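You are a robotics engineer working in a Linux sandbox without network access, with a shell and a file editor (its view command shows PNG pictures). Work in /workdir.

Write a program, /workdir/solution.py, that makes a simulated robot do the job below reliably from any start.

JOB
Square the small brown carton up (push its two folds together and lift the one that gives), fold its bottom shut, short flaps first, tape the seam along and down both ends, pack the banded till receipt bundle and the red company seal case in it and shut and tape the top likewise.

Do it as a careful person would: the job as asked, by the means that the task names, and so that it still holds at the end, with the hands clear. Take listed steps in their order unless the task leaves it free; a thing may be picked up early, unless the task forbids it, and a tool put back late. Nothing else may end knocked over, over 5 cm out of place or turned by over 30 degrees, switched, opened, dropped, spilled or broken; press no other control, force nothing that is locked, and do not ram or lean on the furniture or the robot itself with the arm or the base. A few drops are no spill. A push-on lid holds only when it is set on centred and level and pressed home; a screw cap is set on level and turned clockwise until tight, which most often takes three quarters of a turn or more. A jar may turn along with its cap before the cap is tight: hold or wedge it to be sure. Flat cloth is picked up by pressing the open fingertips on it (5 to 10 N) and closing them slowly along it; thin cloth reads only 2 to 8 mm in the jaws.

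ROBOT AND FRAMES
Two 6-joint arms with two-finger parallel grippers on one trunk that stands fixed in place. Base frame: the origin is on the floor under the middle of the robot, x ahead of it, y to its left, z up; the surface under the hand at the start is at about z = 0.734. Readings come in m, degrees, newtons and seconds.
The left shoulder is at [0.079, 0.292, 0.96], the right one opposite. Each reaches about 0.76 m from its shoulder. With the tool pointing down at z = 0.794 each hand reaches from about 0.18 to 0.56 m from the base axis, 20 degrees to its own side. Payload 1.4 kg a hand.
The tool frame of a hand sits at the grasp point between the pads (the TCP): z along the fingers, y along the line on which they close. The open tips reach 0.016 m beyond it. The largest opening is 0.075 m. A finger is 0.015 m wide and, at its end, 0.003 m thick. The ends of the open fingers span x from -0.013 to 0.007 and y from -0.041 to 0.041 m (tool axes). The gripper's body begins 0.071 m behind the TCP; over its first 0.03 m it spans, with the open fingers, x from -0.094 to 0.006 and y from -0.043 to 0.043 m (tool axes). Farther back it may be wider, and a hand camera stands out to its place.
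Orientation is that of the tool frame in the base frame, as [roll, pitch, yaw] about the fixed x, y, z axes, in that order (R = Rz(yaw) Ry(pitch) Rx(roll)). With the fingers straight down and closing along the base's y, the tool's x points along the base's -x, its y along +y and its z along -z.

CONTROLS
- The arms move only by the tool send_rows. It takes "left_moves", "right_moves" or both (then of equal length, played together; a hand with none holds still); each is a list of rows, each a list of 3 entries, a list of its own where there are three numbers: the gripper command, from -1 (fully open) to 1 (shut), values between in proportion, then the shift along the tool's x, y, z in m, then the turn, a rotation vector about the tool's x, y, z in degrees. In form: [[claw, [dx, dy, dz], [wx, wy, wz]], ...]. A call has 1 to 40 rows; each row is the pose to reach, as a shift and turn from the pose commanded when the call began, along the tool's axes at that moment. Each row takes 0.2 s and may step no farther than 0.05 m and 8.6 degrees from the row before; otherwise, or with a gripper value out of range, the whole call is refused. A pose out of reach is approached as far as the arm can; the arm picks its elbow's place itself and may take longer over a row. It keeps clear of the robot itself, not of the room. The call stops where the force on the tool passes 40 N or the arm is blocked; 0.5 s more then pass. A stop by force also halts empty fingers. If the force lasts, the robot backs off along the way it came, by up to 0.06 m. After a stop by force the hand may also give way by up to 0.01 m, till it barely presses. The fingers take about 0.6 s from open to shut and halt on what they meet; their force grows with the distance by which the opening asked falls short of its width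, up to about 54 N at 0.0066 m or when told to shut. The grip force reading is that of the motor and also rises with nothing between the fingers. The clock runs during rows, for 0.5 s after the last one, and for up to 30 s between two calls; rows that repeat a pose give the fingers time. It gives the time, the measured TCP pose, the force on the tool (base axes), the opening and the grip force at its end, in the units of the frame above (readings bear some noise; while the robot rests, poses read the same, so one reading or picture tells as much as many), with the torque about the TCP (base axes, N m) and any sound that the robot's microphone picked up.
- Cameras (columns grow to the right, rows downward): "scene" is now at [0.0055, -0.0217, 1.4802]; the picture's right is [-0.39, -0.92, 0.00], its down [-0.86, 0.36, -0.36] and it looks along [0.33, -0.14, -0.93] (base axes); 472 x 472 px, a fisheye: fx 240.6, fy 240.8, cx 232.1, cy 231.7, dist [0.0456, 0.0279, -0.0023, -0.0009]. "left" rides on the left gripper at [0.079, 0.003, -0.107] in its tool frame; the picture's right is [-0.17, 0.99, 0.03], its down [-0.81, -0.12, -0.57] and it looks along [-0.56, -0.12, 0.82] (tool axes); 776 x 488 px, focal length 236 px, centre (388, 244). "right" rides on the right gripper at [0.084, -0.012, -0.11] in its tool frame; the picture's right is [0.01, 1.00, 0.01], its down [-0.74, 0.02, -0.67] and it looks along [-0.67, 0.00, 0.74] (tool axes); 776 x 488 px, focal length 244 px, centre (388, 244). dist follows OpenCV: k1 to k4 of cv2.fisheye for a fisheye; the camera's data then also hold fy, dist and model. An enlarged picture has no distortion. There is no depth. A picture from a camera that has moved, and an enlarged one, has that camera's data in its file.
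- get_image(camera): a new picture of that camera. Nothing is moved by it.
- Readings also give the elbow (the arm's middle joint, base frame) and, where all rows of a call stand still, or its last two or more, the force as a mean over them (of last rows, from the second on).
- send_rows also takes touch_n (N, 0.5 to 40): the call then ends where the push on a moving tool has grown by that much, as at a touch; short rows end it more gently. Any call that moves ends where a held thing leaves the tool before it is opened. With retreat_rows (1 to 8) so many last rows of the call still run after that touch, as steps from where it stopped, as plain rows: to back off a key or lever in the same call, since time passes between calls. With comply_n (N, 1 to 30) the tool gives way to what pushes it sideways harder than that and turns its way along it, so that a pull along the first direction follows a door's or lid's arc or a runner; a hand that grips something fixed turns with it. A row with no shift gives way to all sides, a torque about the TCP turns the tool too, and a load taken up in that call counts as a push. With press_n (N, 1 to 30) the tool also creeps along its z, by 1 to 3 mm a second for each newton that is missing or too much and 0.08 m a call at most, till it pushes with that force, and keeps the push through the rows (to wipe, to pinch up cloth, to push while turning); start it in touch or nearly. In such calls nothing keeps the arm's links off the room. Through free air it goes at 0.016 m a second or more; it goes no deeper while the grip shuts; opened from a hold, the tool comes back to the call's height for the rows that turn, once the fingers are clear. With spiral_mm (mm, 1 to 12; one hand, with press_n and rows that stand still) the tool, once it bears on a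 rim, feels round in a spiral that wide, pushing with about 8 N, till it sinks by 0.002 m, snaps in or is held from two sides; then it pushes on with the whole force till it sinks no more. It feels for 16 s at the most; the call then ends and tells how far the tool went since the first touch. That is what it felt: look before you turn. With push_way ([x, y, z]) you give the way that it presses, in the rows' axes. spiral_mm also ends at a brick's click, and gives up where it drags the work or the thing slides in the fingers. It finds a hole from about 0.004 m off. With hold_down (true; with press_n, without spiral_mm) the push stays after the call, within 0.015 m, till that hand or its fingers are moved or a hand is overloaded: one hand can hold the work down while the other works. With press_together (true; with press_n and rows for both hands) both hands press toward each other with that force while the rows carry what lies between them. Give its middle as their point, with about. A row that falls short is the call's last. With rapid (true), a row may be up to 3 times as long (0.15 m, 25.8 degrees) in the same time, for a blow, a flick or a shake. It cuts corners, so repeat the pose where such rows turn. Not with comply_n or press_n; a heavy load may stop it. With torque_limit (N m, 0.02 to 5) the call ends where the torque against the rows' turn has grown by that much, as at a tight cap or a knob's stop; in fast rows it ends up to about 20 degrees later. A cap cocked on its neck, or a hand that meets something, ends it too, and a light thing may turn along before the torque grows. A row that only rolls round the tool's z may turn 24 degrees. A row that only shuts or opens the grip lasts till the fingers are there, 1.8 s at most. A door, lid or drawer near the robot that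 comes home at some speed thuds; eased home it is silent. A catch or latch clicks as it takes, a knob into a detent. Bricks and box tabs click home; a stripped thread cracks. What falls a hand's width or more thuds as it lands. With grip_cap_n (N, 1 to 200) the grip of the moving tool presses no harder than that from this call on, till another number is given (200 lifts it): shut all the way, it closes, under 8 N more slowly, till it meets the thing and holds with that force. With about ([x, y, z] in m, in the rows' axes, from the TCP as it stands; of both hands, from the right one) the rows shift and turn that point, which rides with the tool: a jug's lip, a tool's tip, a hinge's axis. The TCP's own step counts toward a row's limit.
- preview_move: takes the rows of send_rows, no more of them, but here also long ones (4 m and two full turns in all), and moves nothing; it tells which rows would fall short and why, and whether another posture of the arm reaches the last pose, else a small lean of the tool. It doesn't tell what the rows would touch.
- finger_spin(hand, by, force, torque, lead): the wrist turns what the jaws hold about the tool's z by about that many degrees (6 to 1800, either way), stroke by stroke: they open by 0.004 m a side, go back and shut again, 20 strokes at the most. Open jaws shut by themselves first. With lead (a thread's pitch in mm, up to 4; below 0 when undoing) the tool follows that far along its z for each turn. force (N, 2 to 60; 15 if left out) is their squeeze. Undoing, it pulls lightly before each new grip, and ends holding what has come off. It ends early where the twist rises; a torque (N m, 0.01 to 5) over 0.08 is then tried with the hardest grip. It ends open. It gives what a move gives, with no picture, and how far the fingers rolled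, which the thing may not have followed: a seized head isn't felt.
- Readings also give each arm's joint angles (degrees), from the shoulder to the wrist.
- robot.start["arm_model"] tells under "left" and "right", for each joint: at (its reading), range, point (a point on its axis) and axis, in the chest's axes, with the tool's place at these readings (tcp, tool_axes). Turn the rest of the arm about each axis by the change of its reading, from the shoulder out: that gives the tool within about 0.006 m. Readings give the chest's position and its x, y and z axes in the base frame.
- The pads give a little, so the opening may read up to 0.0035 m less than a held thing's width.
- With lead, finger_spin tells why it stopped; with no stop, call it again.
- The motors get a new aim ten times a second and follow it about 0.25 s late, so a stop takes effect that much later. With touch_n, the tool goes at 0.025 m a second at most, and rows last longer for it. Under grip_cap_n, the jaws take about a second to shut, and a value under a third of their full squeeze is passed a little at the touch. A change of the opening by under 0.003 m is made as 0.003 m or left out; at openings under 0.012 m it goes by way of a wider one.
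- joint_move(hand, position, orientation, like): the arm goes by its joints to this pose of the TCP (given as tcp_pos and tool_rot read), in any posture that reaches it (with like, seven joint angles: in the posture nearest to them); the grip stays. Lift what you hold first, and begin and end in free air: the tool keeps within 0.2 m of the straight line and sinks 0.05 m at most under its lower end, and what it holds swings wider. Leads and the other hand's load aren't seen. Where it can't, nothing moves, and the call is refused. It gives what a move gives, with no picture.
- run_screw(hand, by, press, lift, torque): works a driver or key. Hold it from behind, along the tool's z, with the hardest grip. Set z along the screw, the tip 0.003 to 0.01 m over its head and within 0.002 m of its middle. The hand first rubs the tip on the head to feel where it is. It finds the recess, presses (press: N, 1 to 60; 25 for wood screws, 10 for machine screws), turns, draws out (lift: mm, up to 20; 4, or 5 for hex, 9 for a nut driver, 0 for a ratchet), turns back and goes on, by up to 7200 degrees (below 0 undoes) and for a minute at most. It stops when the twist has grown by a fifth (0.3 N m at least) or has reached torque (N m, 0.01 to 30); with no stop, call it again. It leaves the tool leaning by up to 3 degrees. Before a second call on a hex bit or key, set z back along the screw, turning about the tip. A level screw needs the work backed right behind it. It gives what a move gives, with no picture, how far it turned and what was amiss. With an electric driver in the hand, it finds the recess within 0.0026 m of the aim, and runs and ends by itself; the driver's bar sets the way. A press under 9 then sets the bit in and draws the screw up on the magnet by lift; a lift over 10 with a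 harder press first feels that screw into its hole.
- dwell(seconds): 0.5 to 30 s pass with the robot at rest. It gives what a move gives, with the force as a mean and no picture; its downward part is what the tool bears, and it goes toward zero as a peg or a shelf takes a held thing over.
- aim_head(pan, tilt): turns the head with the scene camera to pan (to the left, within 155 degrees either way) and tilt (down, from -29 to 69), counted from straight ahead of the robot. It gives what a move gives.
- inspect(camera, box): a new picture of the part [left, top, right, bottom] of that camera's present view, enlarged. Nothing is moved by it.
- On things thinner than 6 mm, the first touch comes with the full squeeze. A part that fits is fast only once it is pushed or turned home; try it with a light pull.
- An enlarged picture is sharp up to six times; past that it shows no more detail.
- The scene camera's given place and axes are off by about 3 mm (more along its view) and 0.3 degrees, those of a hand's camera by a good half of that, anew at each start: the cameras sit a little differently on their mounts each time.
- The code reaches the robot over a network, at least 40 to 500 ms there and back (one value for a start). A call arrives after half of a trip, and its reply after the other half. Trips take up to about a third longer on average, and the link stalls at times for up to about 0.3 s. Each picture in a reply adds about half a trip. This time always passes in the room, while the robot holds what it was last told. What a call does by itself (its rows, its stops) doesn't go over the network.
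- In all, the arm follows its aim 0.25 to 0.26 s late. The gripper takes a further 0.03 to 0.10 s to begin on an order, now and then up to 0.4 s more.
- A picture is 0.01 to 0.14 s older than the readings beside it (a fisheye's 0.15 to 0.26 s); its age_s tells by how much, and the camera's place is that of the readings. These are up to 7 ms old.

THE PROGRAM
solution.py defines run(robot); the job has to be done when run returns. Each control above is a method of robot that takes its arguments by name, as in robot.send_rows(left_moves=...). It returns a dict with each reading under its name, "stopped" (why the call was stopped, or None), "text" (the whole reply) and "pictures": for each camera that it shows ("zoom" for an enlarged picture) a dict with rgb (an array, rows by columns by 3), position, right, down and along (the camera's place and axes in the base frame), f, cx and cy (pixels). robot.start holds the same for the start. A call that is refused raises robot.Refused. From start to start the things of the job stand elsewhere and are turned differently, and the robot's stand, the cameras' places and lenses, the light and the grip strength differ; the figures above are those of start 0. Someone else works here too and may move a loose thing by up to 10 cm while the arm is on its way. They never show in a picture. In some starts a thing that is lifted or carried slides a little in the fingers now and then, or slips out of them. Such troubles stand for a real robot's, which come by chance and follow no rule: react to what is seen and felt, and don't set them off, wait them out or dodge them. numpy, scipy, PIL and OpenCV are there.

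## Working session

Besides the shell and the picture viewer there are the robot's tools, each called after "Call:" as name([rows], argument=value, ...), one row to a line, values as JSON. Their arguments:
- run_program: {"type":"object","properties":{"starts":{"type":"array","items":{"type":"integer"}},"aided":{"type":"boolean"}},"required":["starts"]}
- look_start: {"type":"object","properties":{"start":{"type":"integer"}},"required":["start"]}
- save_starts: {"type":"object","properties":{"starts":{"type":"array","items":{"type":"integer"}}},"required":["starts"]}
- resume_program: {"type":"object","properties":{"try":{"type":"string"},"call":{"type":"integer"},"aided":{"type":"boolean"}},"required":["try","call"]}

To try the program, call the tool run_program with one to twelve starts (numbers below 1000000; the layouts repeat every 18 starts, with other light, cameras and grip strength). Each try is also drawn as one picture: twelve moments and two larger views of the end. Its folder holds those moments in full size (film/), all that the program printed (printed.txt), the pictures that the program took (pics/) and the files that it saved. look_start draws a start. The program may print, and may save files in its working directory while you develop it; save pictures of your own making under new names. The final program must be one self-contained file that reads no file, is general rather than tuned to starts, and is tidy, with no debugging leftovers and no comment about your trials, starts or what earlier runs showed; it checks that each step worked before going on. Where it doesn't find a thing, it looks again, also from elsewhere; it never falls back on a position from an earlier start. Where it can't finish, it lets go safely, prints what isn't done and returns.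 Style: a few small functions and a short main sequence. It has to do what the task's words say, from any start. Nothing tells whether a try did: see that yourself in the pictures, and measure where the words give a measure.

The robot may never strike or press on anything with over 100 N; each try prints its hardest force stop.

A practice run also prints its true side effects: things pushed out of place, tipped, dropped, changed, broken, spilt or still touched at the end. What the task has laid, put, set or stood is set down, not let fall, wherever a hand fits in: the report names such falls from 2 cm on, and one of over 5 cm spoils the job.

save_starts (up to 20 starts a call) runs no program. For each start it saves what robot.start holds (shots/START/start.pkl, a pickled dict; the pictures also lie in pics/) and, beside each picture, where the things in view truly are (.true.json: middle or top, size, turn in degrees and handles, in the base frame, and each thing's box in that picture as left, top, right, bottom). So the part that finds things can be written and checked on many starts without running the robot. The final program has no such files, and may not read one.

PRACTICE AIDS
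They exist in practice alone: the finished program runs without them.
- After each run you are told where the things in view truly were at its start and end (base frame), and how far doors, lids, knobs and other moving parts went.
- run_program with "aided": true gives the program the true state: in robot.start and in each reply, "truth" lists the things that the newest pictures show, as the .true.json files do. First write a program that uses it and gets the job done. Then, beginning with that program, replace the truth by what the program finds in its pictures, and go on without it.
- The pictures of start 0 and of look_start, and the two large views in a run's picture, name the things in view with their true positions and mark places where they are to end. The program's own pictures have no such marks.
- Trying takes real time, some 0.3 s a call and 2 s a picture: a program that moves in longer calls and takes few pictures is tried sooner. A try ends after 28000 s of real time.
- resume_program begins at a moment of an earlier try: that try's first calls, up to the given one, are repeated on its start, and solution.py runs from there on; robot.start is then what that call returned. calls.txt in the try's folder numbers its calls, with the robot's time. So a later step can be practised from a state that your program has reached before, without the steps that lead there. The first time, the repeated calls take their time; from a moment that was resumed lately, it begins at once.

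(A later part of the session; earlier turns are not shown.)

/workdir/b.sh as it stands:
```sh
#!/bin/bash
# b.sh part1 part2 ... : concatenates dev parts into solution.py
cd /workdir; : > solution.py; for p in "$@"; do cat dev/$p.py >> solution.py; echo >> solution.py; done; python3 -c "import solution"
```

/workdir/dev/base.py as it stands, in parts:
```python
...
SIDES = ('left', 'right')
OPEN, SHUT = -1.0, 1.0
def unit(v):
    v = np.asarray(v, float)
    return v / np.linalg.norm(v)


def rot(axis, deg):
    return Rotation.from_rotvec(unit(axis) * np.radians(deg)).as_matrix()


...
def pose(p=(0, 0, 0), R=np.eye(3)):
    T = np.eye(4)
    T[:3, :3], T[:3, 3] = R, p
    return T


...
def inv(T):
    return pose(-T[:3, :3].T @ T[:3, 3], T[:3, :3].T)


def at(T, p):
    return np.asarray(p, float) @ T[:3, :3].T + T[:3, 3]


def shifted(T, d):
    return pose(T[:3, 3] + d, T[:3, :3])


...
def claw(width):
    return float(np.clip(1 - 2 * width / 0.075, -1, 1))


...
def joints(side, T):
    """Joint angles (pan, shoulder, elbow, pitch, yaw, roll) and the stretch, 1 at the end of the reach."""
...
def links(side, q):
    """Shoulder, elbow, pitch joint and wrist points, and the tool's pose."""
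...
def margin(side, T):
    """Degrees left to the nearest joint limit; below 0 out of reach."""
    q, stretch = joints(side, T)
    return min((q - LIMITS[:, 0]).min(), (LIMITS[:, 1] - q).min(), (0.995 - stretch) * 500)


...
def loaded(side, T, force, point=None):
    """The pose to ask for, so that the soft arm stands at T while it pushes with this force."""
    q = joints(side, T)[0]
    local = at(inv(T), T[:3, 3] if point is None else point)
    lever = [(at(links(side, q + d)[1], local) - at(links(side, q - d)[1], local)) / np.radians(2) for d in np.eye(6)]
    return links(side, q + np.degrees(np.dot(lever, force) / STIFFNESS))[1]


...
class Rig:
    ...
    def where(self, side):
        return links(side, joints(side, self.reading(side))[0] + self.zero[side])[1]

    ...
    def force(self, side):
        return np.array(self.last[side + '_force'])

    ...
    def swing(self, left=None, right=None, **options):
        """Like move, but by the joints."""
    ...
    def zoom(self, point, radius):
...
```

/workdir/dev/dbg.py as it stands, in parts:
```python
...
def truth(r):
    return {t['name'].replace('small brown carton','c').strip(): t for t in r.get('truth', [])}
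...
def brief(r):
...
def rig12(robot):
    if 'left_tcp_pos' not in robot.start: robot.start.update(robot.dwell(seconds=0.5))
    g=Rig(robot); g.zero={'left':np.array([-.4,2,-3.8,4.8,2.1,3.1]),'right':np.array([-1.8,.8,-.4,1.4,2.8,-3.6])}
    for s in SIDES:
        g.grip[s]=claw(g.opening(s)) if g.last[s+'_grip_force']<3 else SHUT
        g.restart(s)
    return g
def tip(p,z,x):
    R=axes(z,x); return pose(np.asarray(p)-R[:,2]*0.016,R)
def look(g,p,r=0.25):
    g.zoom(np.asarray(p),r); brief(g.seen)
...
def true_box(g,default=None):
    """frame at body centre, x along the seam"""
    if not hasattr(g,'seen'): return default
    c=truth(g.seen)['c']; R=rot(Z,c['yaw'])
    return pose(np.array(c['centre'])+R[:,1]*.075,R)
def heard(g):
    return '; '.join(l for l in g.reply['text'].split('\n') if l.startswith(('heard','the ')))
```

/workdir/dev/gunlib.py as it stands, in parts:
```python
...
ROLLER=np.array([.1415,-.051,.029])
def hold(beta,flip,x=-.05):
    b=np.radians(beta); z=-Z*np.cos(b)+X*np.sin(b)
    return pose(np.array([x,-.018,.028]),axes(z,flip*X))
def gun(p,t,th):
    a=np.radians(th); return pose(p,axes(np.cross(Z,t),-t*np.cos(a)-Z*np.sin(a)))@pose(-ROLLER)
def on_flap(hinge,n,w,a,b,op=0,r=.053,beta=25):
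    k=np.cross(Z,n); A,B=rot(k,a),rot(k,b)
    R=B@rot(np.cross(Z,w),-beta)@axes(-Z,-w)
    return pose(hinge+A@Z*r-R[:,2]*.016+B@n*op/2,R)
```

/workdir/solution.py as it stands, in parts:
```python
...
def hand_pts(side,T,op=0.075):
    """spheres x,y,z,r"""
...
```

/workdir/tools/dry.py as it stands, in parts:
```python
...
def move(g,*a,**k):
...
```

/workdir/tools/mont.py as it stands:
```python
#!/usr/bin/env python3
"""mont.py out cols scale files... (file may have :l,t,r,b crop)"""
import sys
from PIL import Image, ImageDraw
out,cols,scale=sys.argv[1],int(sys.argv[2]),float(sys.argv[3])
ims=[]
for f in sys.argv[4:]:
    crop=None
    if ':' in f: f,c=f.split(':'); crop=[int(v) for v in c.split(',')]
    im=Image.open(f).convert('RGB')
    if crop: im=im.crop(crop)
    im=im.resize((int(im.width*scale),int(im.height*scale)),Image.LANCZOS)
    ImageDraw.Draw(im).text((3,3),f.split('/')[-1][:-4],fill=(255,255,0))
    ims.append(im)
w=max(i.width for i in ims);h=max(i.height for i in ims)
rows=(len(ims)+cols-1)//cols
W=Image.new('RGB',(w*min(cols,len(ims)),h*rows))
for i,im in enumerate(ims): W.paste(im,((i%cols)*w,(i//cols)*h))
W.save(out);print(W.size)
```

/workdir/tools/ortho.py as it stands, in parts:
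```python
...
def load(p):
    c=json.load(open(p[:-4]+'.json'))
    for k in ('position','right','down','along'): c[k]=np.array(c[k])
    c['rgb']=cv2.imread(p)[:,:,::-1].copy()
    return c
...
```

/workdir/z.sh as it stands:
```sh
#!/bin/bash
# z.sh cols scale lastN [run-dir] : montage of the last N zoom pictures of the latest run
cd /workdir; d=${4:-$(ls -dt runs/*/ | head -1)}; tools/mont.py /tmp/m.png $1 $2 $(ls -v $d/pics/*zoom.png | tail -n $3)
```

View /tmp/m.png

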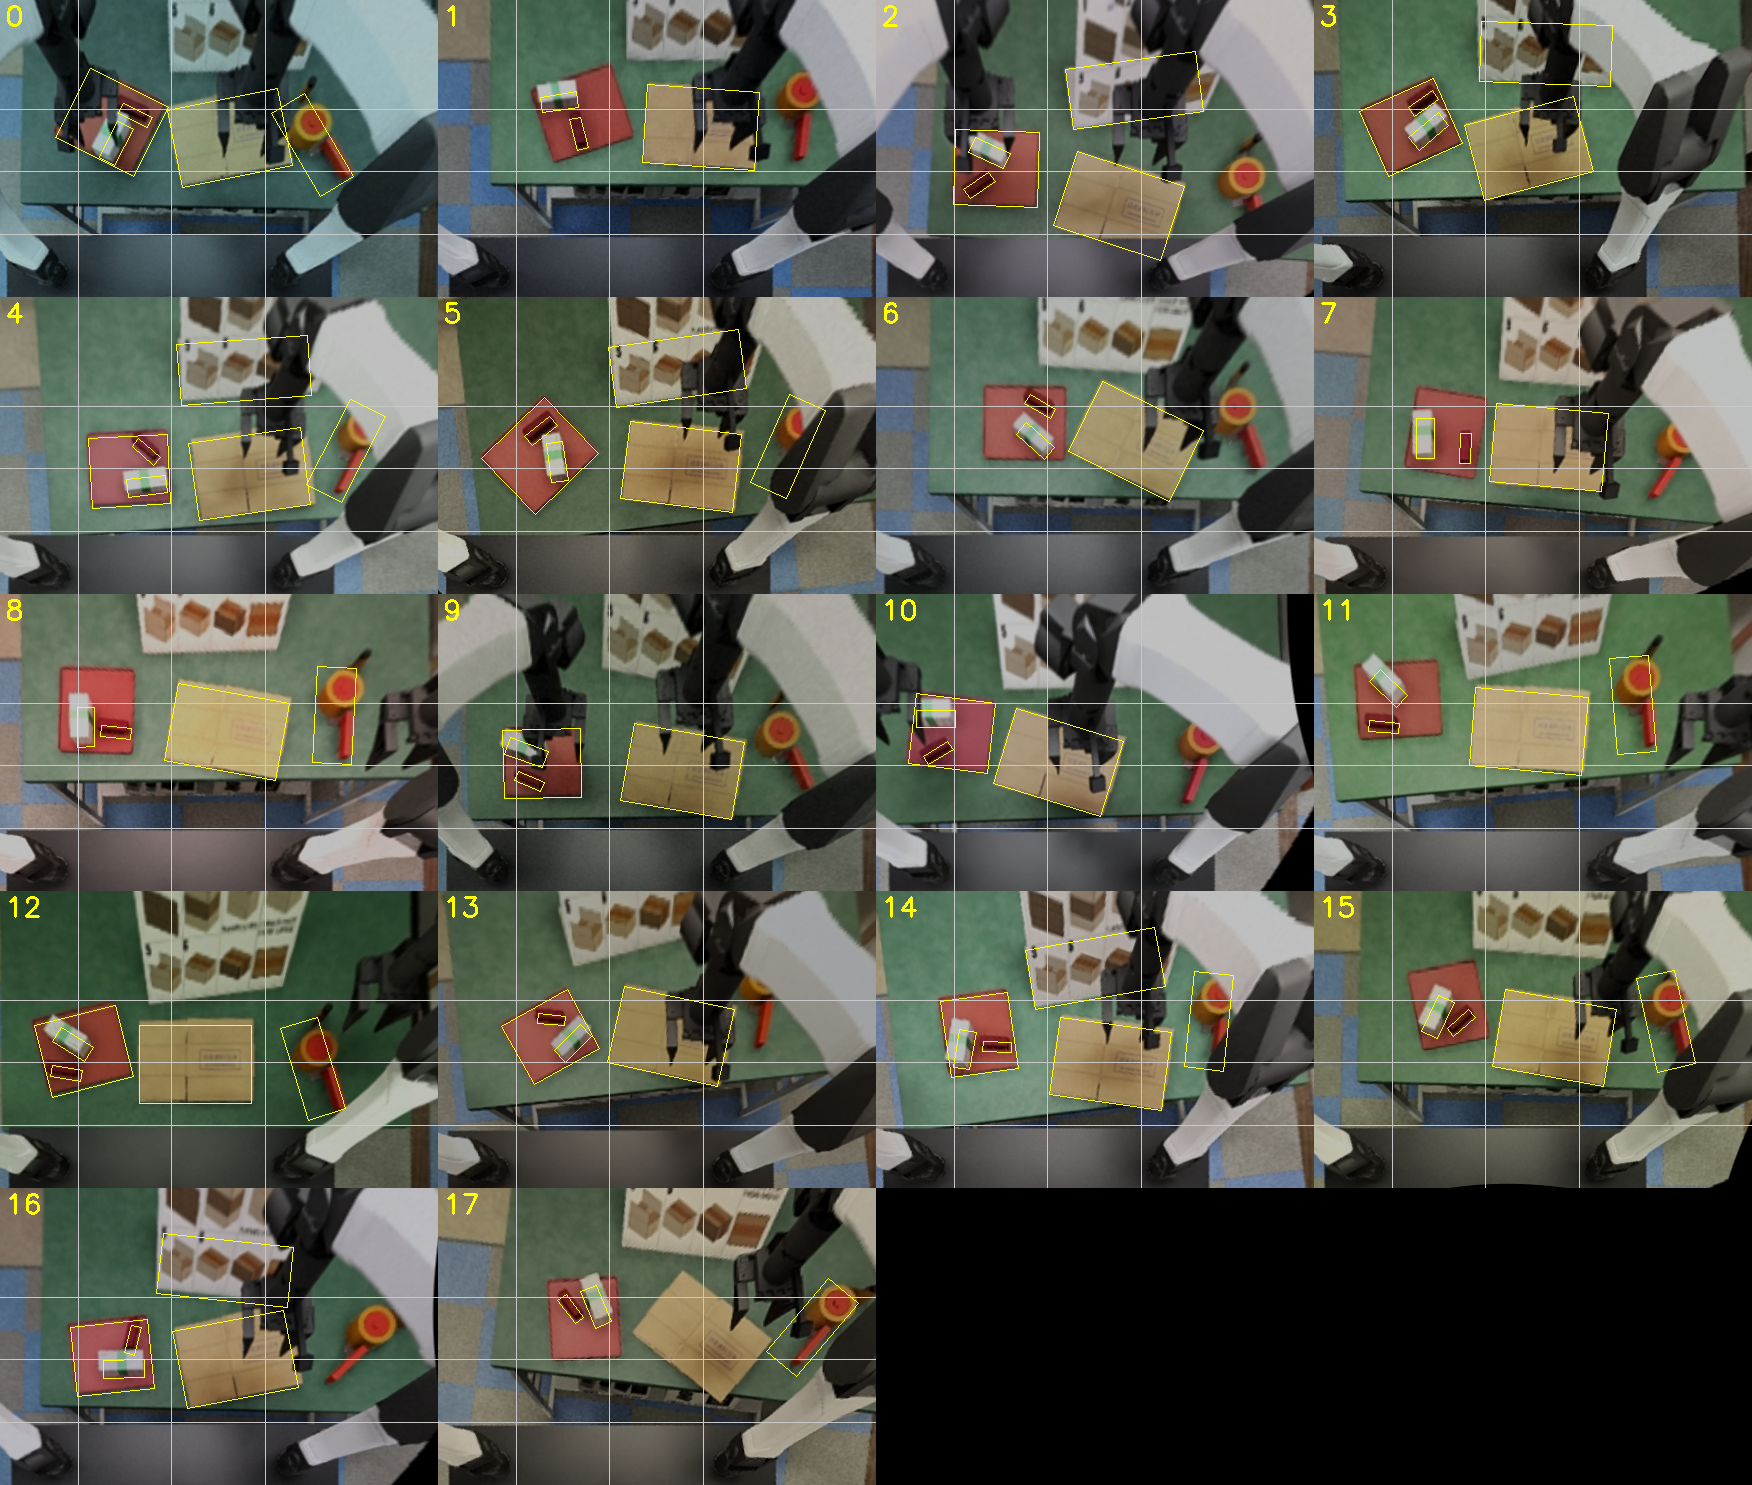

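```bash
cd /workdir && cat > dev/e16.py <<'EOF'
def run(robot):
    g=rig12(robot); R=['right']; g.grip.update(left=OPEN,right=SHUT)
    B=pose([.383,-.038,.863],rot(Z,-43)); u,v=B[:3,0],B[:3,1]
    H=hold(25,1); g.load['right']=(3.7,at(inv(H),[.02,0,.025]))
    def U(s,d,th,fu=0,fz=0):
        p=at(B,[s,-.006,.053+d-.002]); return loaded('right',gun(p,-u,th)@H,u*fu+Z*fz,p)
    def step(seq,pic=False,speed=.03):
        g.move(right=seq,speed=speed,rest=2); G=inv(B)@g.where('right')@inv(H); T=truth(g.last); tr=''
        if 'red tape gun' in T:
            c=at(inv(B),T['red tape gun']['centre']); h=at(inv(B),T['red tape gun']['handles'][0]); x=unit(c-h); y=unit(np.cross(-Y,x))
            tr=((c+x*.1294-y*.0767)*1000-[0,0,53]).round()
        print(heard(g)[6:],(at(G,ROLLER)*1000-[0,0,53]).round(),tr,'th%.0f'%np.degrees(np.arctan2(-G[2,0],G[0,0])))
        if pic: g.zoom(at(B,[0,0,.05]),.18) if hasattr(robot,'inspect') else 0
        return 'snap' in heard(g)
    P=on_flap(at(B,[-.06,0,.054]),v,u,0,0,r=0,beta=30)
    g.move(left=loaded('left',P,-Z*12),right=U(.145,-.04,92))
    for d in (-.04,-.025,-.01,0): step([U(.119,d,92,-3,.5*(d>-.04))])
    for a in (30,60,90):
        c,s=np.cos(np.radians(a)),np.sin(np.radians(a)); step([U(.107+.012*c,.012*s,90,-2*c,-3*s)])
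    step([U(.09,.012,88,0,-4)]); step([U(.06,.012,88,0,-4)],True)
    Q=on_flap(at(B,[-.05,.058,.054]),-v,u,0,-35,r=0,beta=35)
    g.move(left=[shifted(P,Z*.02),shifted(Q,Z*.03)],grips=dict(left=SHUT)); g.move(left=[Q,loaded('left',Q,-Z*10,at(Q,[0,0,.016]))],speed=.05)
    step([U(0,.012,75,0,-4)],True); step([U(-.07,.012,60,0,-4)]); step([U(-.09,.012,55,0,-3)]); step([U(-.105,.012,52,0,-3)],True)
    for a in (60,30,0):
        c,s=np.cos(np.radians(a)),np.sin(np.radians(a)); step([U(-.107-.012*c,.012*s,48,2.5*c,-2*s)])
    for d in (-.015,-.03,-.045): step([U(-.119,d,48,3,-.5)],d<-.04)
    for th in range(54,90,6):
        if step([U(-.119,-.045,th,3)]): break
    step([U(-.135,-.04,65),U(-.135,.04,75),U(.17,.06,90)],True,.1); brief(g.last)
EOF
./b.sh base dbg gunlib e16 && python3 tools/dry.py | cut -c1-32 | tr '\n' ' '
```

```text
L340 m [17, 17] hh 195 body 95 l L341 m [49, 49] hh 169 body 95 l L341 m [49, 49] hh 178 body 95 l L341 m [49, 49] hh 187 body 95 l L343 m [49, 53] hh 186 body 95 l L343 m [49, 55] hh 186 body 95 l L343 m [49, 57] hh 186 body 95 l L344 m [49, 58] hh 164 body 95 l L344 m [49, 61] hh 143 body 95 l L346 m [48, 61] hh 99 body 107 l L347 m [54, 54] hh 103 body 142  L347 m [54, 45] hh 88 body 142 l L347 m [54, 41] hh 77 body 142 l L349 m [54, 34] hh 67 body 142 l L349 m [54, 32] hh 68 body 142 l L349 m [54, 31] hh 69 body 142 l L350 m [54, 31] hh 70 body 133 l L350 m [54, 31] hh 76 body 118 l L350 m [54, 31] hh 76 body 102 l L352 m [54, 32] hh 81 body 105 l L352 m [54, 37] hh 92 body 113 l L352 m [54, 43] hh 91 body 120 l L352 m [54, 49] hh 91 body 126 l L352 m [54, 56] hh 94 body 131 l L352 m [54, 56] hh 96 body 136 l L353 m [54, 46] hh 85 body 126 l 
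```

Call:
resume_program(try="033_start12", call=215, aided=true)

```text
start 12: the program ran to its end; ended at 596 s after 37 calls; force stops 0; side effects: returns back bottom is still touched; returns gun is still touched; picture: runs/040_start12/film.png
truly, at the start (base frame, m): small brown carton middle [0.396, 0.0, 0.738], turned -90.0 degrees; banded till receipt bundle middle [0.459, 0.316, 0.761], turned 58.0 degrees; small brown carton inside top [0.352, 0.0, 0.815], turned -90.0 degrees; red company seal case middle [0.366, 0.337, 0.755], turned 81.0 degrees; red tape gun middle [0.381, -0.451, 0.765], turned 17.0 degrees; small brown carton right wall middle [0.397, -0.18, 0.741], turned to 2.0 degrees (shut 90.0, open 0.0); small brown carton right bottom flap middle [0.312, -0.18, 0.741], turned to -0.0 degrees (shut 90.0, open 0.0); small brown carton right top flap middle [0.482, -0.18, 0.741], turned to -0.0 degrees (shut 90.0, open 0.0); small brown carton back wall middle [0.397, -0.15, 0.747], turned to 178.0 degrees (shut 90.0, open 0.0); small brown carton back bottom flap middle [0.308, -0.15, 0.747], turned to 0.0 degrees (shut 90.0, open 0.0); small brown carton back top flap middle [0.486, -0.149, 0.747], turned to 0.0 degrees (shut 90.0, open 0.0); outgoing goods tray middle [0.437, 0.282, 0.742], turned 104.0 degrees
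truly, at the end (base frame, m): small brown carton middle [0.334, -0.092, 0.863], turned -43.0 degrees; banded till receipt bundle middle [0.462, 0.329, 0.761], turned 56.0 degrees; small brown carton inside top [0.386, -0.035, 0.907], turned -43.0 degrees; red company seal case middle [0.37, 0.353, 0.755], turned 80.0 degrees; red tape gun middle [0.541, -0.179, 1.118], turned 81.0 degrees; small brown carton left bottom flap middle [0.337, 0.008, 0.909], turned to 91.1 degrees (shut 90.0, open 0.0); small brown carton back bottom flap middle [0.417, -0.011, 0.913], turned to 90.3 degrees (shut 90.0, open 0.0); small brown carton back wall middle [0.442, 0.017, 0.863], turned to 92.6 degrees (shut 90.0, open 0.0); small brown carton left wall middle [0.31, 0.035, 0.863], turned to 87.4 degrees (shut 90.0, open 0.0); small brown carton front bottom flap middle [0.36, -0.064, 0.913], turned to 90.3 degrees (shut 90.0, open 0.0); small brown carton right bottom flap middle [0.44, -0.083, 0.909], turned to 90.1 degrees (shut 90.0, open 0.0); small brown carton back top flap middle [0.441, 0.014, 0.774], turned to 4.1 degrees (shut 90.0, open 0.0); small brown carton left top flap middle [0.309, 0.035, 0.778], turned to -1.3 degrees (shut 90.0, open 0.0); small brown carton right wall middle [0.467, -0.11, 0.863], turned to 87.4 degrees (shut 90.0, open 0.0); small brown carton front top flap middle [0.333, -0.093, 0.774], turned to -1.5 degrees (shut 90.0, open 0.0); outgoing goods tray middle [0.439, 0.296, 0.742], turned 101.0 degrees
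truly, parts that move: small brown carton right wall turns from 90 (shut) to 0 (open) degrees: 2 at the start, 2 to 87.4 on the way, 87.4 at the end; small brown carton right bottom flap turns from 90 (shut) to 0 (open) degrees: -0 at the start, -0 to 90.1 on the way, 90.1 at the end; small brown carton right top flap turns from 90 (shut) to 0 (open) degrees: -0 at the start, -0 to -0 on the way, -0 at the end; small brown carton back wall turns from 90 (shut) to 0 (open) degrees: 178 at the start, 92.6 to 178 on the way, 92.6 at the end; small brown carton back bottom flap turns from 90 (shut) to 0 (open) degrees: 0 at the start, 0 to 90.3 on the way, 90.3 at the end; small brown carton back top flap turns from 90 (shut) to 0 (open) degrees: 0 at the start, -1.2 to 4.1 on the way, 4.1 at the end; small brown carton left bottom flap turns from 90 (shut) to 0 (open) degrees: 91.1 at the start, 91 to 91.1 on the way, 91.1 at the end; small brown carton left wall turns from 90 (shut) to 0 (open) degrees: 87.4 at the start, 87.4 to 87.4 on the way, 87.4 at the end
 rip [128. -11. -44.] [125.   7. -37.] th91
 [129.  -8. -29.] [123.  10. -22.] th91
 rip [129.  -8. -15.] [125.  10.  -9.] th91
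 [72. -9.  4.] [61. 13. 13.] th99
 [ 83. -13.   4.] [73.  8. 11.] th95
 [ 88. -14.   4.] [78.  7. 12.] th94
 [ 97. -15.   4.] [86.  6. 12.] th92
 [ 88. -13.   5.] [78.  4. 12.] th89
 rip [ 62. -14.   6.] [51.  3. 12.] th88
 rip, rip [ -3. -12.   9.] [-10.   4.  11.] th76
 rip, rip, rip [-65.  -6.  10.] [-71.   9.  11.] th59
 rip [-82.  -8.  11.] [-89.  10.  10.] th54
 [-94. -10.  11.] [-101.    7.   11.] th50
 [-98. -14.  12.] [-106.    4.   10.] th45
 [-91. -18.  12.] [-98.   1.  10.] th43
 [-83. -22.  12.] [-91.  -1.   9.] th42
 rip [-70. -25.  11.] [-78.  -7.  10.] th39
 rip [-60. -27.  10.] [-67. -11.  10.] th37
 [-51. -29.   9.] [-55. -14.  11.] th35
 rip [-47. -25.   9.] [-52. -14.  11.] th42
 [-44. -18.   8.] [-50. -10.  11.] th48
 [-47.  -6.   8.] [-51.   1.  12.] th56
 [-53.   8.   8.] [-56.  12.  12.] th63
 [-60.  19.   8.] [-64.  22.  12.] th71
 [-59.  25.   8.] [-63.  28.  12.] th76
 snap [170. -10.  53.] [154.  11.  63.] th90
   T: c [0.334, -0.092, 0.863] y-43.0 t90 BBF=90 BTF=4 FBF=90 LBF=91 RBF=90 RW=87
```

```bash
cd /workdir && ./z.sh 3 0.8 5
```

```text
(1131, 754)
```

View /tmp/m.png

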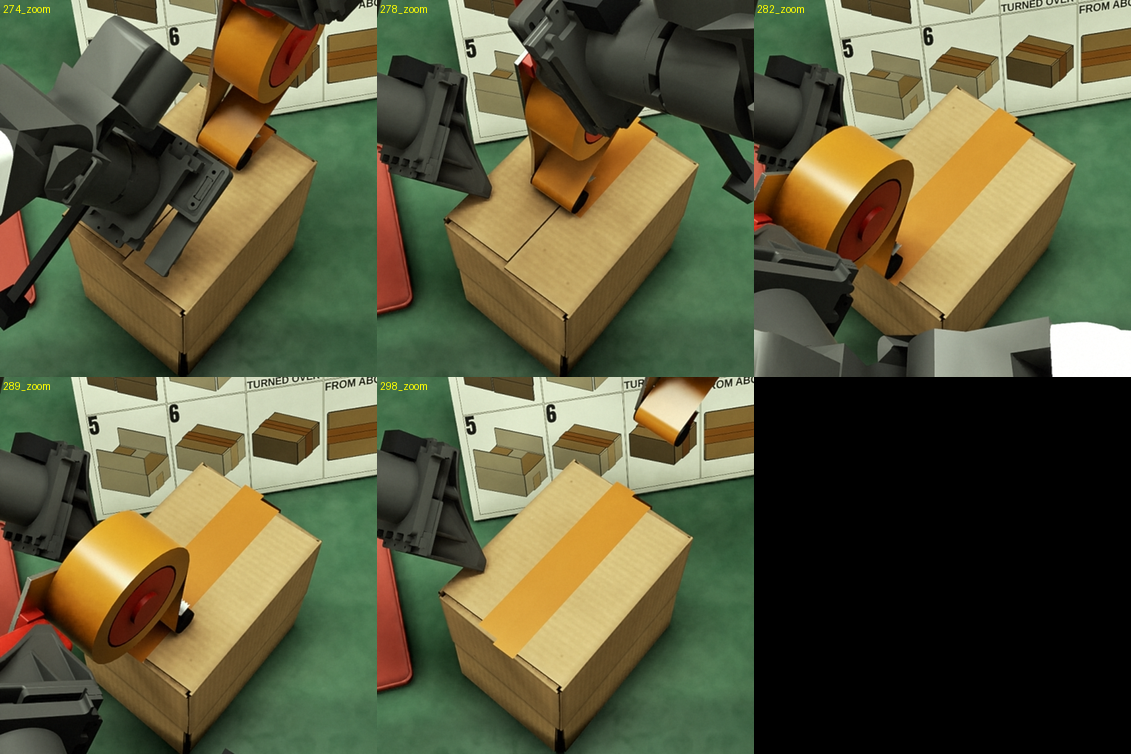

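```bash
cd /workdir && python3 - <<'EOF'
s=open('dev/e16.py').read()
a=s.index("    for d in (-.04,-.025"); 
s=s[:a]+'''    step([U(.119,-.05,92),U(.119,-.05,92,-3)]); step([U(.119,-.012,92,-3)]); step([U(.122,-.008,92)],speed=.06); step([U(.122,.018,92),U(.105,.018,90)]); step([U(.105,.012,90,0,-4)])
    step([U(.06,.012,88,0,-4)],True)
    Q=on_flap(at(B,[-.05,.058,.054]),-v,u,0,-35,r=0,beta=35)
    g.move(left=[shifted(P,Z*.02),shifted(Q,Z*.03)],grips=dict(left=SHUT)); g.move(left=[Q,loaded('left',Q,-Z*10,at(Q,[0,0,.016]))],speed=.05)
    step([U(0,.012,75,0,-4),U(-.10,.012,50,0,-4)]); step([U(-.105,.018,48),U(-.128,.018,45),U(-.128,-.008,42)],speed=.06)
    for f in (.5,1,2,3): step([U(-.119,-.008,42,f)])
    for d in (-.02,-.035,-.05,-.06): step([U(-.119,d,42,3)],d<-.04)
    for th in range(48,90,6):
        if step([U(-.119,-.055,th,3)]): break
    step([U(-.13,-.05,60),U(-.13,.04,70),U(.17,.06,90)],True,.1); brief(g.last)
    g.move(left=[Q,shifted(Q,Z*.06)]); g.swing(left=links('left',np.array([50,0,100,75,0,0.]))[1])
    G=pose([.394,-.456,z0],rot(Z,71)); g.swing(right=shifted(G@H,Z*.1)); g.move(right=G@H,speed=.05); g.load['right']=None; g.move(right=G@H); g.move(grips=dict(right=claw(.06))); g.move(right=shifted(G@H,Z*.1)); look(g,G[:3,3])
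'''
s=s.replace("right=U(.145,-.04,92))","right=U(.145,-.05,92))")
open('dev/e16.py','w').write(s)
EOF
./b.sh base dbg gunlib e16 && python3 tools/dry.py | tr ';' '\n' | grep -o 'L[0-9]* m.*' | awk '!s[$1]++' | tr '\n' ';'
```

```text
L340 m [17, 17] hh 193 body 95 low 136;L341 m [49, 49] hh 162 body 95 low 136;L342 m [49, 58] hh 143 body 95 low 136;L344 m [48, 61] hh 99 body 107 low 157;L345 m [54, 40] hh 75 body 142 low 135;L346 m [54, 29] hh 53 body 126 low 135;L347 m [54, 26] hh 61 body 120 low 135;L349 m [54, 27] hh 73 body 83 low 135;L350 m [54, 46] hh 82 body 112 low 135;L351 m [48, 46] hh 244 body 151 low 156;L352 m [13, 17] hh 534 body 110 low 110;
```

Call:
resume_program(try="033_start12", call=215, aided=true)

```text
start 12: the program ran to its end; ended at 612 s after 38 calls; force stops 0; side effects: none; picture: runs/041_start12/film.png
truly, at the start (base frame, m): small brown carton middle [0.396, 0.0, 0.738], turned -90.0 degrees; banded till receipt bundle middle [0.459, 0.316, 0.761], turned 58.0 degrees; small brown carton inside top [0.352, 0.0, 0.815], turned -90.0 degrees; red company seal case middle [0.366, 0.337, 0.755], turned 81.0 degrees; red tape gun middle [0.381, -0.451, 0.765], turned 17.0 degrees; small brown carton right wall middle [0.397, -0.18, 0.741], turned to 2.0 degrees (shut 90.0, open 0.0); small brown carton right bottom flap middle [0.312, -0.18, 0.741], turned to -0.0 degrees (shut 90.0, open 0.0); small brown carton right top flap middle [0.482, -0.18, 0.741], turned to -0.0 degrees (shut 90.0, open 0.0); small brown carton back wall middle [0.397, -0.15, 0.747], turned to 178.0 degrees (shut 90.0, open 0.0); small brown carton back bottom flap middle [0.308, -0.15, 0.747], turned to 0.0 degrees (shut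 90.0, open 0.0); small brown carton back top flap middle [0.486, -0.149, 0.747], turned to 0.0 degrees (shut 90.0, open 0.0); outgoing goods tray middle [0.437, 0.282, 0.742], turned 104.0 degrees
truly, at the end (base frame, m): small brown carton middle [0.33, -0.095, 0.863], turned -43.0 degrees; banded till receipt bundle middle [0.462, 0.329, 0.761], turned 56.0 degrees; small brown carton inside top [0.382, -0.039, 0.907], turned -43.0 degrees; red company seal case middle [0.37, 0.353, 0.755], turned 80.0 degrees; red tape gun middle [0.407, -0.45, 0.765], turned 71.0 degrees; outgoing goods tray middle [0.439, 0.296, 0.742], turned 101.0 degrees; small brown carton right wall middle [0.463, -0.114, 0.863], turned to 87.4 degrees (shut 90.0, open 0.0); small brown carton right bottom flap middle [0.436, -0.087, 0.909], turned to 90.1 degrees (shut 90.0, open 0.0); small brown carton front top flap middle [0.331, -0.094, 0.774], turned to 1.8 degrees (shut 90.0, open 0.0); small brown carton front bottom flap middle [0.356, -0.067, 0.913], turned to 90.3 degrees (shut 90.0, open 0.0)
truly, parts that move: small brown carton right wall turns from 90 (shut) to 0 (open) degrees: 2 at the start, 2 to 87.4 on the way, 87.4 at the end; small brown carton right bottom flap turns from 90 (shut) to 0 (open) degrees: -0 at the start, -0 to 90.1 on the way, 90.1 at the end; small brown carton right top flap turns from 90 (shut) to 0 (open) degrees: -0 at the start, -0 to -0 on the way, -0 at the end; small brown carton back wall turns from 90 (shut) to 0 (open) degrees: 178 at the start, 92.6 to 178 on the way, 92.6 at the end; small brown carton back bottom flap turns from 90 (shut) to 0 (open) degrees: 0 at the start, 0 to 90.3 on the way, 90.3 at the end; small brown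 carton back top flap turns from 90 (shut) to 0 (open) degrees: 0 at the start, -0.6 to 2.5 on the way, -0.4 at the end; small brown carton left bottom flap turns from 90 (shut) to 0 (open) degrees: 91.1 at the start, 91 to 91.1 on the way, 91 at the end; small brown carton left wall turns from 90 (shut) to 0 (open) degrees: 87.4 at the start, 87.4 to 87.4 on the way, 87.4 at the end
 rip [129.  -9. -55.] [124.   9. -48.] th91
 rip [129.  -9. -22.] [124.   9. -16.] th91
 [136.  -8. -15.] [124.  10.  -7.] th90
 [106.  -8.  14.] [96.  9. 20.] th90
 rip [104. -14.   3.] [94.  5. 12.] th91
 rip [ 62. -14.   6.] [51.  2. 12.] th88
 rip, rip [-92.  -7.  11.] [-98.   9.  10.] th49
 [-130.   -7.  -14.] [-139.   13.  -17.] th42
 [-116.   -9.  -11.] [-127.    9.  -13.] th41
 [-111.  -11.  -11.] [-123.    8.  -15.] th40
 [-110.  -11.  -12.] [-123.    8.  -15.] th40
 [-110.  -12.  -11.] [-122.   10.  -15.] th40
 [-110.  -11.  -19.] [-122.   11.  -21.] th40
 [-111.   -9.  -34.] [-122.   11.  -35.] th40
 [-111.   -9.  -50.] [-122.   11.  -51.] th40
 [-111.   -9.  -58.] [-122.   11.  -60.] th40
 [-111.  -10.  -56.] [-122.    8.  -59.] th47
 snap [-113.   -9.  -55.] [-124.    8.  -57.] th52
 [173.  -8.  52.] [156.  12.  58.] th90
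   T: c [0.33, -0.095, 0.863] y-43.0 t90 BBF=90 FBF=90 LBF=91 RBF=90 RW=87
   T: c [0.33, -0.095, 0.863] y-43.0 t90 FBF=90 RBF=90 RW=87
```

```bash
cd /workdir && ./z.sh 3 0.8 5
```

```text
(1131, 754)
```

View /tmp/m.png

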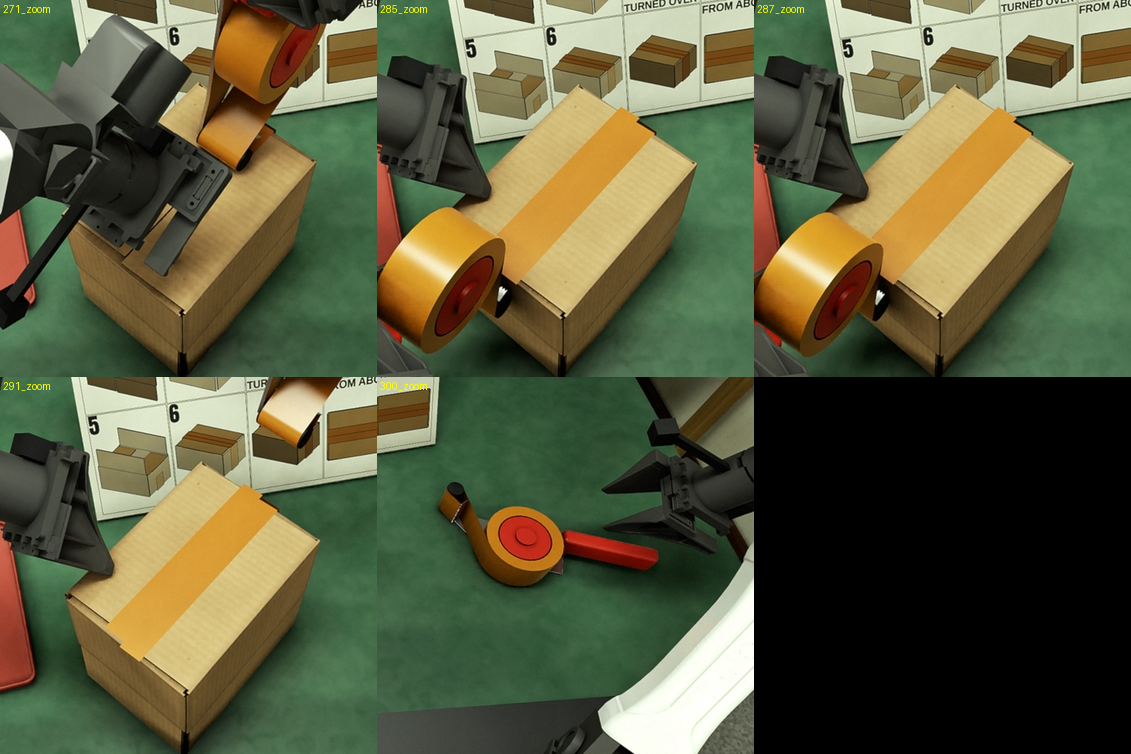

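```bash
cd /workdir && sed -n '215,236p' runs/041_start12/calls.txt | tr '\n' ';'; python3 - <<'EOF'
s=open('dev/e16.py').read()
a=s.index("    P=on_flap"); 
s=s[:a]+'''    Q=on_flap(at(B,[-.05,.058,.054]),-v,u,0,-35,r=0,beta=35); g.grip['left']=SHUT
    g.move(left=loaded('left',Q,-Z*12,at(Q,[0,0,.016])),right=U(-.128,-.015,42))
    for f in (1,3,4,5,6): step([U(-.119,-.015,42,f)]); print('   ',f,(g.force('right')@B[:3,:3]).round(1),truth(g.last).get('red tape gun',{}).get('yaw'))
    step([U(-.119,-.03,42,6)],True)
    step([U(-.128,-.03,42)]); yaw[0]=-9
    for f in (1,2,3,4): step([U(-.119,-.04,42,f)]); print('   ',f,(g.force('right')@B[:3,:3]).round(1),truth(g.last).get('red tape gun',{}).get('yaw'))
    for d in (-.06,-.08,-.01): step([U(-.119,d,35,4)])
    step([U(-.13,-.0,50),U(-.13,.04,70),U(.17,.06,90)],True,.1); brief(g.last)
'''
s=s.replace("gun(p,-u,th)","gun(p,-rot(Z,yaw[0])@u,th)").replace("def run(","yaw=[0]\ndef run(")
open('dev/e17.py','w').write(s)
EOF
./b.sh base dbg gunlib e17 && python3 tools/dry.py | tr ';' '\n' | grep -o 'L[0-9]* m.*' | awk '!s[$1]++' | tr '\n' ';'
```

```text
215 531.8 s inspect;216 532.6 s joint_move;217 533.4 s joint_move;218 534.8 s send_rows;219 537.8 s send_rows;220 540.2 s send_rows;221 541.7 s send_rows;222 544.5 s send_rows;223 546.7 s send_rows;224 549.5 s send_rows;225 549.6 s get_image;226 549.7 s inspect;227 552.5 s send_rows;228 554.9 s send_rows;229 563.1 s send_rows;230 566.3 s send_rows;231 568.9 s send_rows;232 570.4 s send_rows;233 571.6 s send_rows;234 573.0 s send_rows;235 574.4 s send_rows;236 576.0 s send_rows;L341 m [16, 17] hh 50 body 119 low 127;L342 m [55, 28] hh 52 body 119 low 127;L343 m [55, 23] hh 74 body 112 low 127;L344 m [55, 23] hh 49 body 104 low 127;L345 m [55, 22] hh 30 body 96 low 127;L346 m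 [55, 15] hh 46 body 65 low 127;L347 m [55, 18] hh 24 body 127 low 127;
```

Call:
resume_program(try="041_start12", call=230, aided=true)

```text
start 12: the program ran to its end; ended at 602 s after 21 calls; force stops 0; side effects: returns back bottom is still touched; returns gun is still touched; picture: runs/042_start12/film.png
truly, at the start (base frame, m): small brown carton middle [0.396, 0.0, 0.738], turned -90.0 degrees; banded till receipt bundle middle [0.459, 0.316, 0.761], turned 58.0 degrees; small brown carton inside top [0.352, 0.0, 0.815], turned -90.0 degrees; red company seal case middle [0.366, 0.337, 0.755], turned 81.0 degrees; red tape gun middle [0.381, -0.451, 0.765], turned 17.0 degrees; small brown carton right wall middle [0.397, -0.18, 0.741], turned to 2.0 degrees (shut 90.0, open 0.0); small brown carton right bottom flap middle [0.312, -0.18, 0.741], turned to -0.0 degrees (shut 90.0, open 0.0); small brown carton right top flap middle [0.482, -0.18, 0.741], turned to -0.0 degrees (shut 90.0, open 0.0); small brown carton back wall middle [0.397, -0.15, 0.747], turned to 178.0 degrees (shut 90.0, open 0.0); small brown carton back bottom flap middle [0.308, -0.15, 0.747], turned to 0.0 degrees (shut 90.0, open 0.0); small brown carton back top flap middle [0.486, -0.149, 0.747], turned to 0.0 degrees (shut 90.0, open 0.0); outgoing goods tray middle [0.437, 0.282, 0.742], turned 104.0 degrees
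truly, at the end (base frame, m): small brown carton middle [0.35, -0.102, 0.863], turned -37.0 degrees; banded till receipt bundle middle [0.462, 0.329, 0.761], turned 56.0 degrees; small brown carton inside top [0.396, -0.041, 0.907], turned -37.0 degrees; red company seal case middle [0.37, 0.353, 0.755], turned 80.0 degrees; small brown carton left bottom flap middle [0.343, -0.002, 0.909], turned to 91.0 degrees (shut 90.0, open 0.0); red tape gun middle [0.537, -0.185, 1.112], turned 81.0 degrees; small brown carton back bottom flap middle [0.424, -0.014, 0.913], turned to 90.3 degrees (shut 90.0, open 0.0); small brown carton back wall middle [0.447, 0.017, 0.863], turned to 92.6 degrees (shut 90.0, open 0.0); small brown carton left wall middle [0.313, 0.022, 0.863], turned to 87.4 degrees (shut 90.0, open 0.0); small brown carton front bottom flap middle [0.373, -0.071, 0.913], turned to 90.3 degrees (shut 90.0, open 0.0); small brown carton right bottom flap middle [0.454, -0.083, 0.909], turned to 90.1 degrees (shut 90.0, open 0.0); small brown carton back top flap middle [0.447, 0.017, 0.774], turned to -0.4 degrees (shut 90.0, open 0.0); small brown carton left top flap middle [0.313, 0.022, 0.778], turned to -1.3 degrees (shut 90.0, open 0.0); small brown carton right wall middle [0.484, -0.107, 0.863], turned to 87.4 degrees (shut 90.0, open 0.0); small brown carton front top flap middle [0.35, -0.102, 0.774], turned to 0.5 degrees (shut 90.0, open 0.0); outgoing goods tray middle [0.439, 0.296, 0.742], turned 101.0 degrees
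truly, parts that move: small brown carton right wall turns from 90 (shut) to 0 (open) degrees: 2 at the start, 2 to 87.4 on the way, 87.4 at the end; small brown carton right bottom flap turns from 90 (shut) to 0 (open) degrees: -0 at the start, -0 to 90.1 on the way, 90.1 at the end; small brown carton right top flap turns from 90 (shut) to 0 (open) degrees: -0 at the start, -0 to -0 on the way, -0 at the end; small brown carton back wall turns from 90 (shut) to 0 (open) degrees: 178 at the start, 92.6 to 178 on the way, 92.6 at the end; small brown carton back bottom flap turns from 90 (shut) to 0 (open) degrees: 0 at the start, 0 to 90.3 on the way, 90.3 at the end; small brown carton back top flap turns from 90 (shut) to 0 (open) degrees: 0 at the start, -0.8 to 2.5 on the way, -0.4 at the end; small brown carton left bottom flap turns from 90 (shut) to 0 (open) degrees: 91.1 at the start, 91 to 91.1 on the way, 91 at the end; small brown carton left wall turns from 90 (shut) to 0 (open) degrees: 87.4 at the start, 87.4 to 87.4 on the way, 87.4 at the end
 rip [-111.  -11.  -13.] [-121.    7.  -15.] th41
    1 [-8.9  3.6 -1.7] -37.0
 [-109.  -12.  -13.] [-121.    7.  -15.] th40
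    3 [-11.7   4.4  -0.8] -37.0
 [-109.  -13.  -13.] [-121.    7.  -15.] th40
    4 [-12.9   4.1  -1.7] -37.0
 [-108.  -13.  -14.] [-121.    7.  -15.] th40
    5 [-10.5   2.8  -2.9] -37.0
 [-97. -18. -13.] [-111.    5.  -16.] th38
    6 [-10.3   3.3  -2.9] -38.0
 rip [-96. -18. -22.] [-109.    6.  -24.] th37
 [-125.  -10.  -35.] [-133.    9.  -39.] th41
 [-108.  -14.  -42.] [-116.    3.  -43.] th40
    1 [ 8.8 -6.2 -5.9] -46.0
 [-104.  -17.  -40.] [-113.   -1.  -43.] th39
    2 [ 7.5 -5.7 -6.9] -46.0
 [-103.  -18.  -40.] [-113.   -1.  -43.] th39
    3 [-0.5 -4.3 -2.2] -46.0
 rip [-103.  -19.  -40.] [-114.    0.  -43.] th39
    4 [-4.9 -3.1 -2.1] -46.0
 [-103.  -20.  -62.] [-111.    3.  -66.] th32
 [-103.  -17.  -73.] [-111.    4.  -76.] th31
 [-102.  -17.  -10.] [-110.    5.  -15.] th31
 snap [171. -11.  53.] [157.  -0.  56.] th90
   T: c [0.35, -0.102, 0.863] y-37.0 t90 BBF=90 FBF=90 LBF=91 RBF=90 RW=87
```

```bash
cd /workdir && ./z.sh 2 1 2
```

```text
(944, 472)
```

View /tmp/m.png

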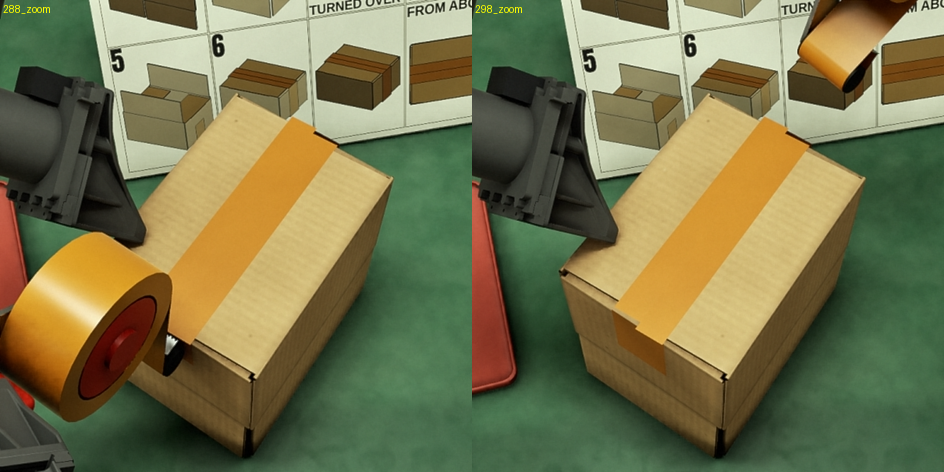

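```bash
cd /workdir
cat > dev/e18.py <<'EOF'
def run(robot):
    g=rig12(robot); c=np.array([.382,-.039,.863]); B=pose(c,rot(Z,-43)); u,v=B[:3,0],B[:3,1]
    K=lambda y,z=0: tip(at(B,[.09,y,z-.04]),v*.7-Z*.7,-v)
    g.swing(right=K(-.12,.1),grips=dict(left=SHUT,right=SHUT),spin=40); g.move(right=[K(-.1),K(-.01),K(-.1),K(-.14,.05)],speed=.06)
    look(g,c); B=true_box(g,pose([.4,-.02,.863],rot(Z,-15))); u,v=B[:3,0],B[:3,1]
    def S(out,up,roll,F=0):
        o=[]
        for s,sg in zip(SIDES,(1,-1)):
            p=at(B,[0,sg*(.077+out),-.035+up])
            Ts=[]
            for t in range(0,22,2):
                z=unit(-sg*v*np.cos(np.radians(t))+unit(u-Z*.5)*np.sin(np.radians(t)))
                Ts.append([tip(p,z,rot(v,r)@Z) for r in (roll,-90,0,90)])
            T=max(Ts,key=lambda T:min(8,*[margin(s,k) for k in T[1:]]))[0]
            o.append(loaded(s,T,-sg*v*F+Z*F*.1,p))
        return o
    print([joints(s,T)[0].round() for r in (-90,0,90) for s,T in zip(SIDES,S(0,.1,r))])
EOF
./b.sh base dbg gunlib e18 && python3 tools/dry.py
```

```text
L328 m [13, 23] hh 251 body 117 low 182; L328 m [13, 28] hh 240 body 89 low 82; [array([-10.,  64.,  59.,  98., -88.,  42.]), array([  7.,  18., 155., -70.,  49.,  77.]), array([ -9.,  61.,  78.,  88., -87., -42.]), array([ 13.,  34., 163., -95.,  44., 172.]), array([  -9.,   47.,   95.,   86.,  -87., -132.]), array([ 23.,  14., 170., -83.,  33., -99.])]
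```

```bash
cd /workdir && cat > tools/turnsearch.py <<'EOF'
import sys; sys.path.insert(0,'/workdir')
from solution import *
def body(side,T):
    P=hand_pts(side,T,0)[:-4]
    return (np.hypot(np.maximum(P[:,0]-.14,0),np.maximum(np.abs(P[:,2]-.88)-.02,0))-P[:,3]).min()
def best(s,sg,c,yaw,half):
    B=pose([*c,.863],rot(Z,yaw)); u,v=B[:3,0],B[:3,1]
    for t in range(0,31,3):
        for e in (0,30,60):
            z=-sg*v*np.cos(np.radians(t))+rot(v,e)@u*np.sin(np.radians(t))
            Ts=[tip(at(B,[0,sg*half,h]),z,rot(v,r)@-Z) for r,h in((-90,-.03),(-90,.05),(-45,.05),(0,.05),(45,.05),(90,.05),(90,-.03))]
            if min(margin(s,T) for T in Ts)>4: return '%2d/%3.0f'%(t,1000*min(body(s,T) for T in Ts))
    return '  --  '
for c in ((.36,-.05),(.36,-.15),(.40,-.05),(.40,-.15),(.45,-.05),(.45,-.2),(.5,-.1),(.5,-.22)):
    print(c,' | '.join('%d: %s %s'%(yaw,best('left',1,c,yaw,.077),best('right',-1,c,yaw,.077)) for yaw in (0,-10,-20,-30,-40,-50)))
EOF
python3 tools/turnsearch.py
```

```text
(0.36, -0.05) 0: 15/ 55   --   | -10:   --     --   | -20:   --     --   | -30:   --     --   | -40:   --     --   | -50:   --     --  
(0.36, -0.15) 0: 15/ 64   --   | -10:  6/115   --   | -20:  3/160   --   | -30:   --     --   | -40: 21/164   --   | -50: 30/166   --  
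(0.4, -0.05) 0:  9/100   --   | -10:  6/141   --   | -20:   --   27/ 18 | -30:   --     --   | -40:   --     --   | -50:   --     --  
(0.4, -0.15) 0:  9/107   --   | -10:  3/157   --   | -20:  3/169   --   | -30: 12/172   --   | -40: 21/166   --   | -50:   --     --  
(0.45, -0.05) 0:  6/153   --   | -10:  6/191   --   | -20:   --   21/ 58 | -30:   --   27/ 33 | -40:   --   27/ 17 | -50:   --   27/ 10
(0.45, -0.2) 0:  0/152   --   | -10:  0/162   --   | -20:  0/140   --   | -30: 15/142   --   | -40: 30/144   --   | -50:   --     --  
(0.5, -0.1) 0:  0/181   --   | -10:  0/178  6/152 | -20: 12/175  9/114 | -30: 21/168 18/ 73 | -40:   --   24/ 50 | -50:   --   27/ 41
(0.5, -0.22) 0:  0/157   --   | -10:  3/142   --   | -20: 18/144   --   | -30:   --     --   | -40:   --   18/ 50 | -50:   --   27/ 36
```

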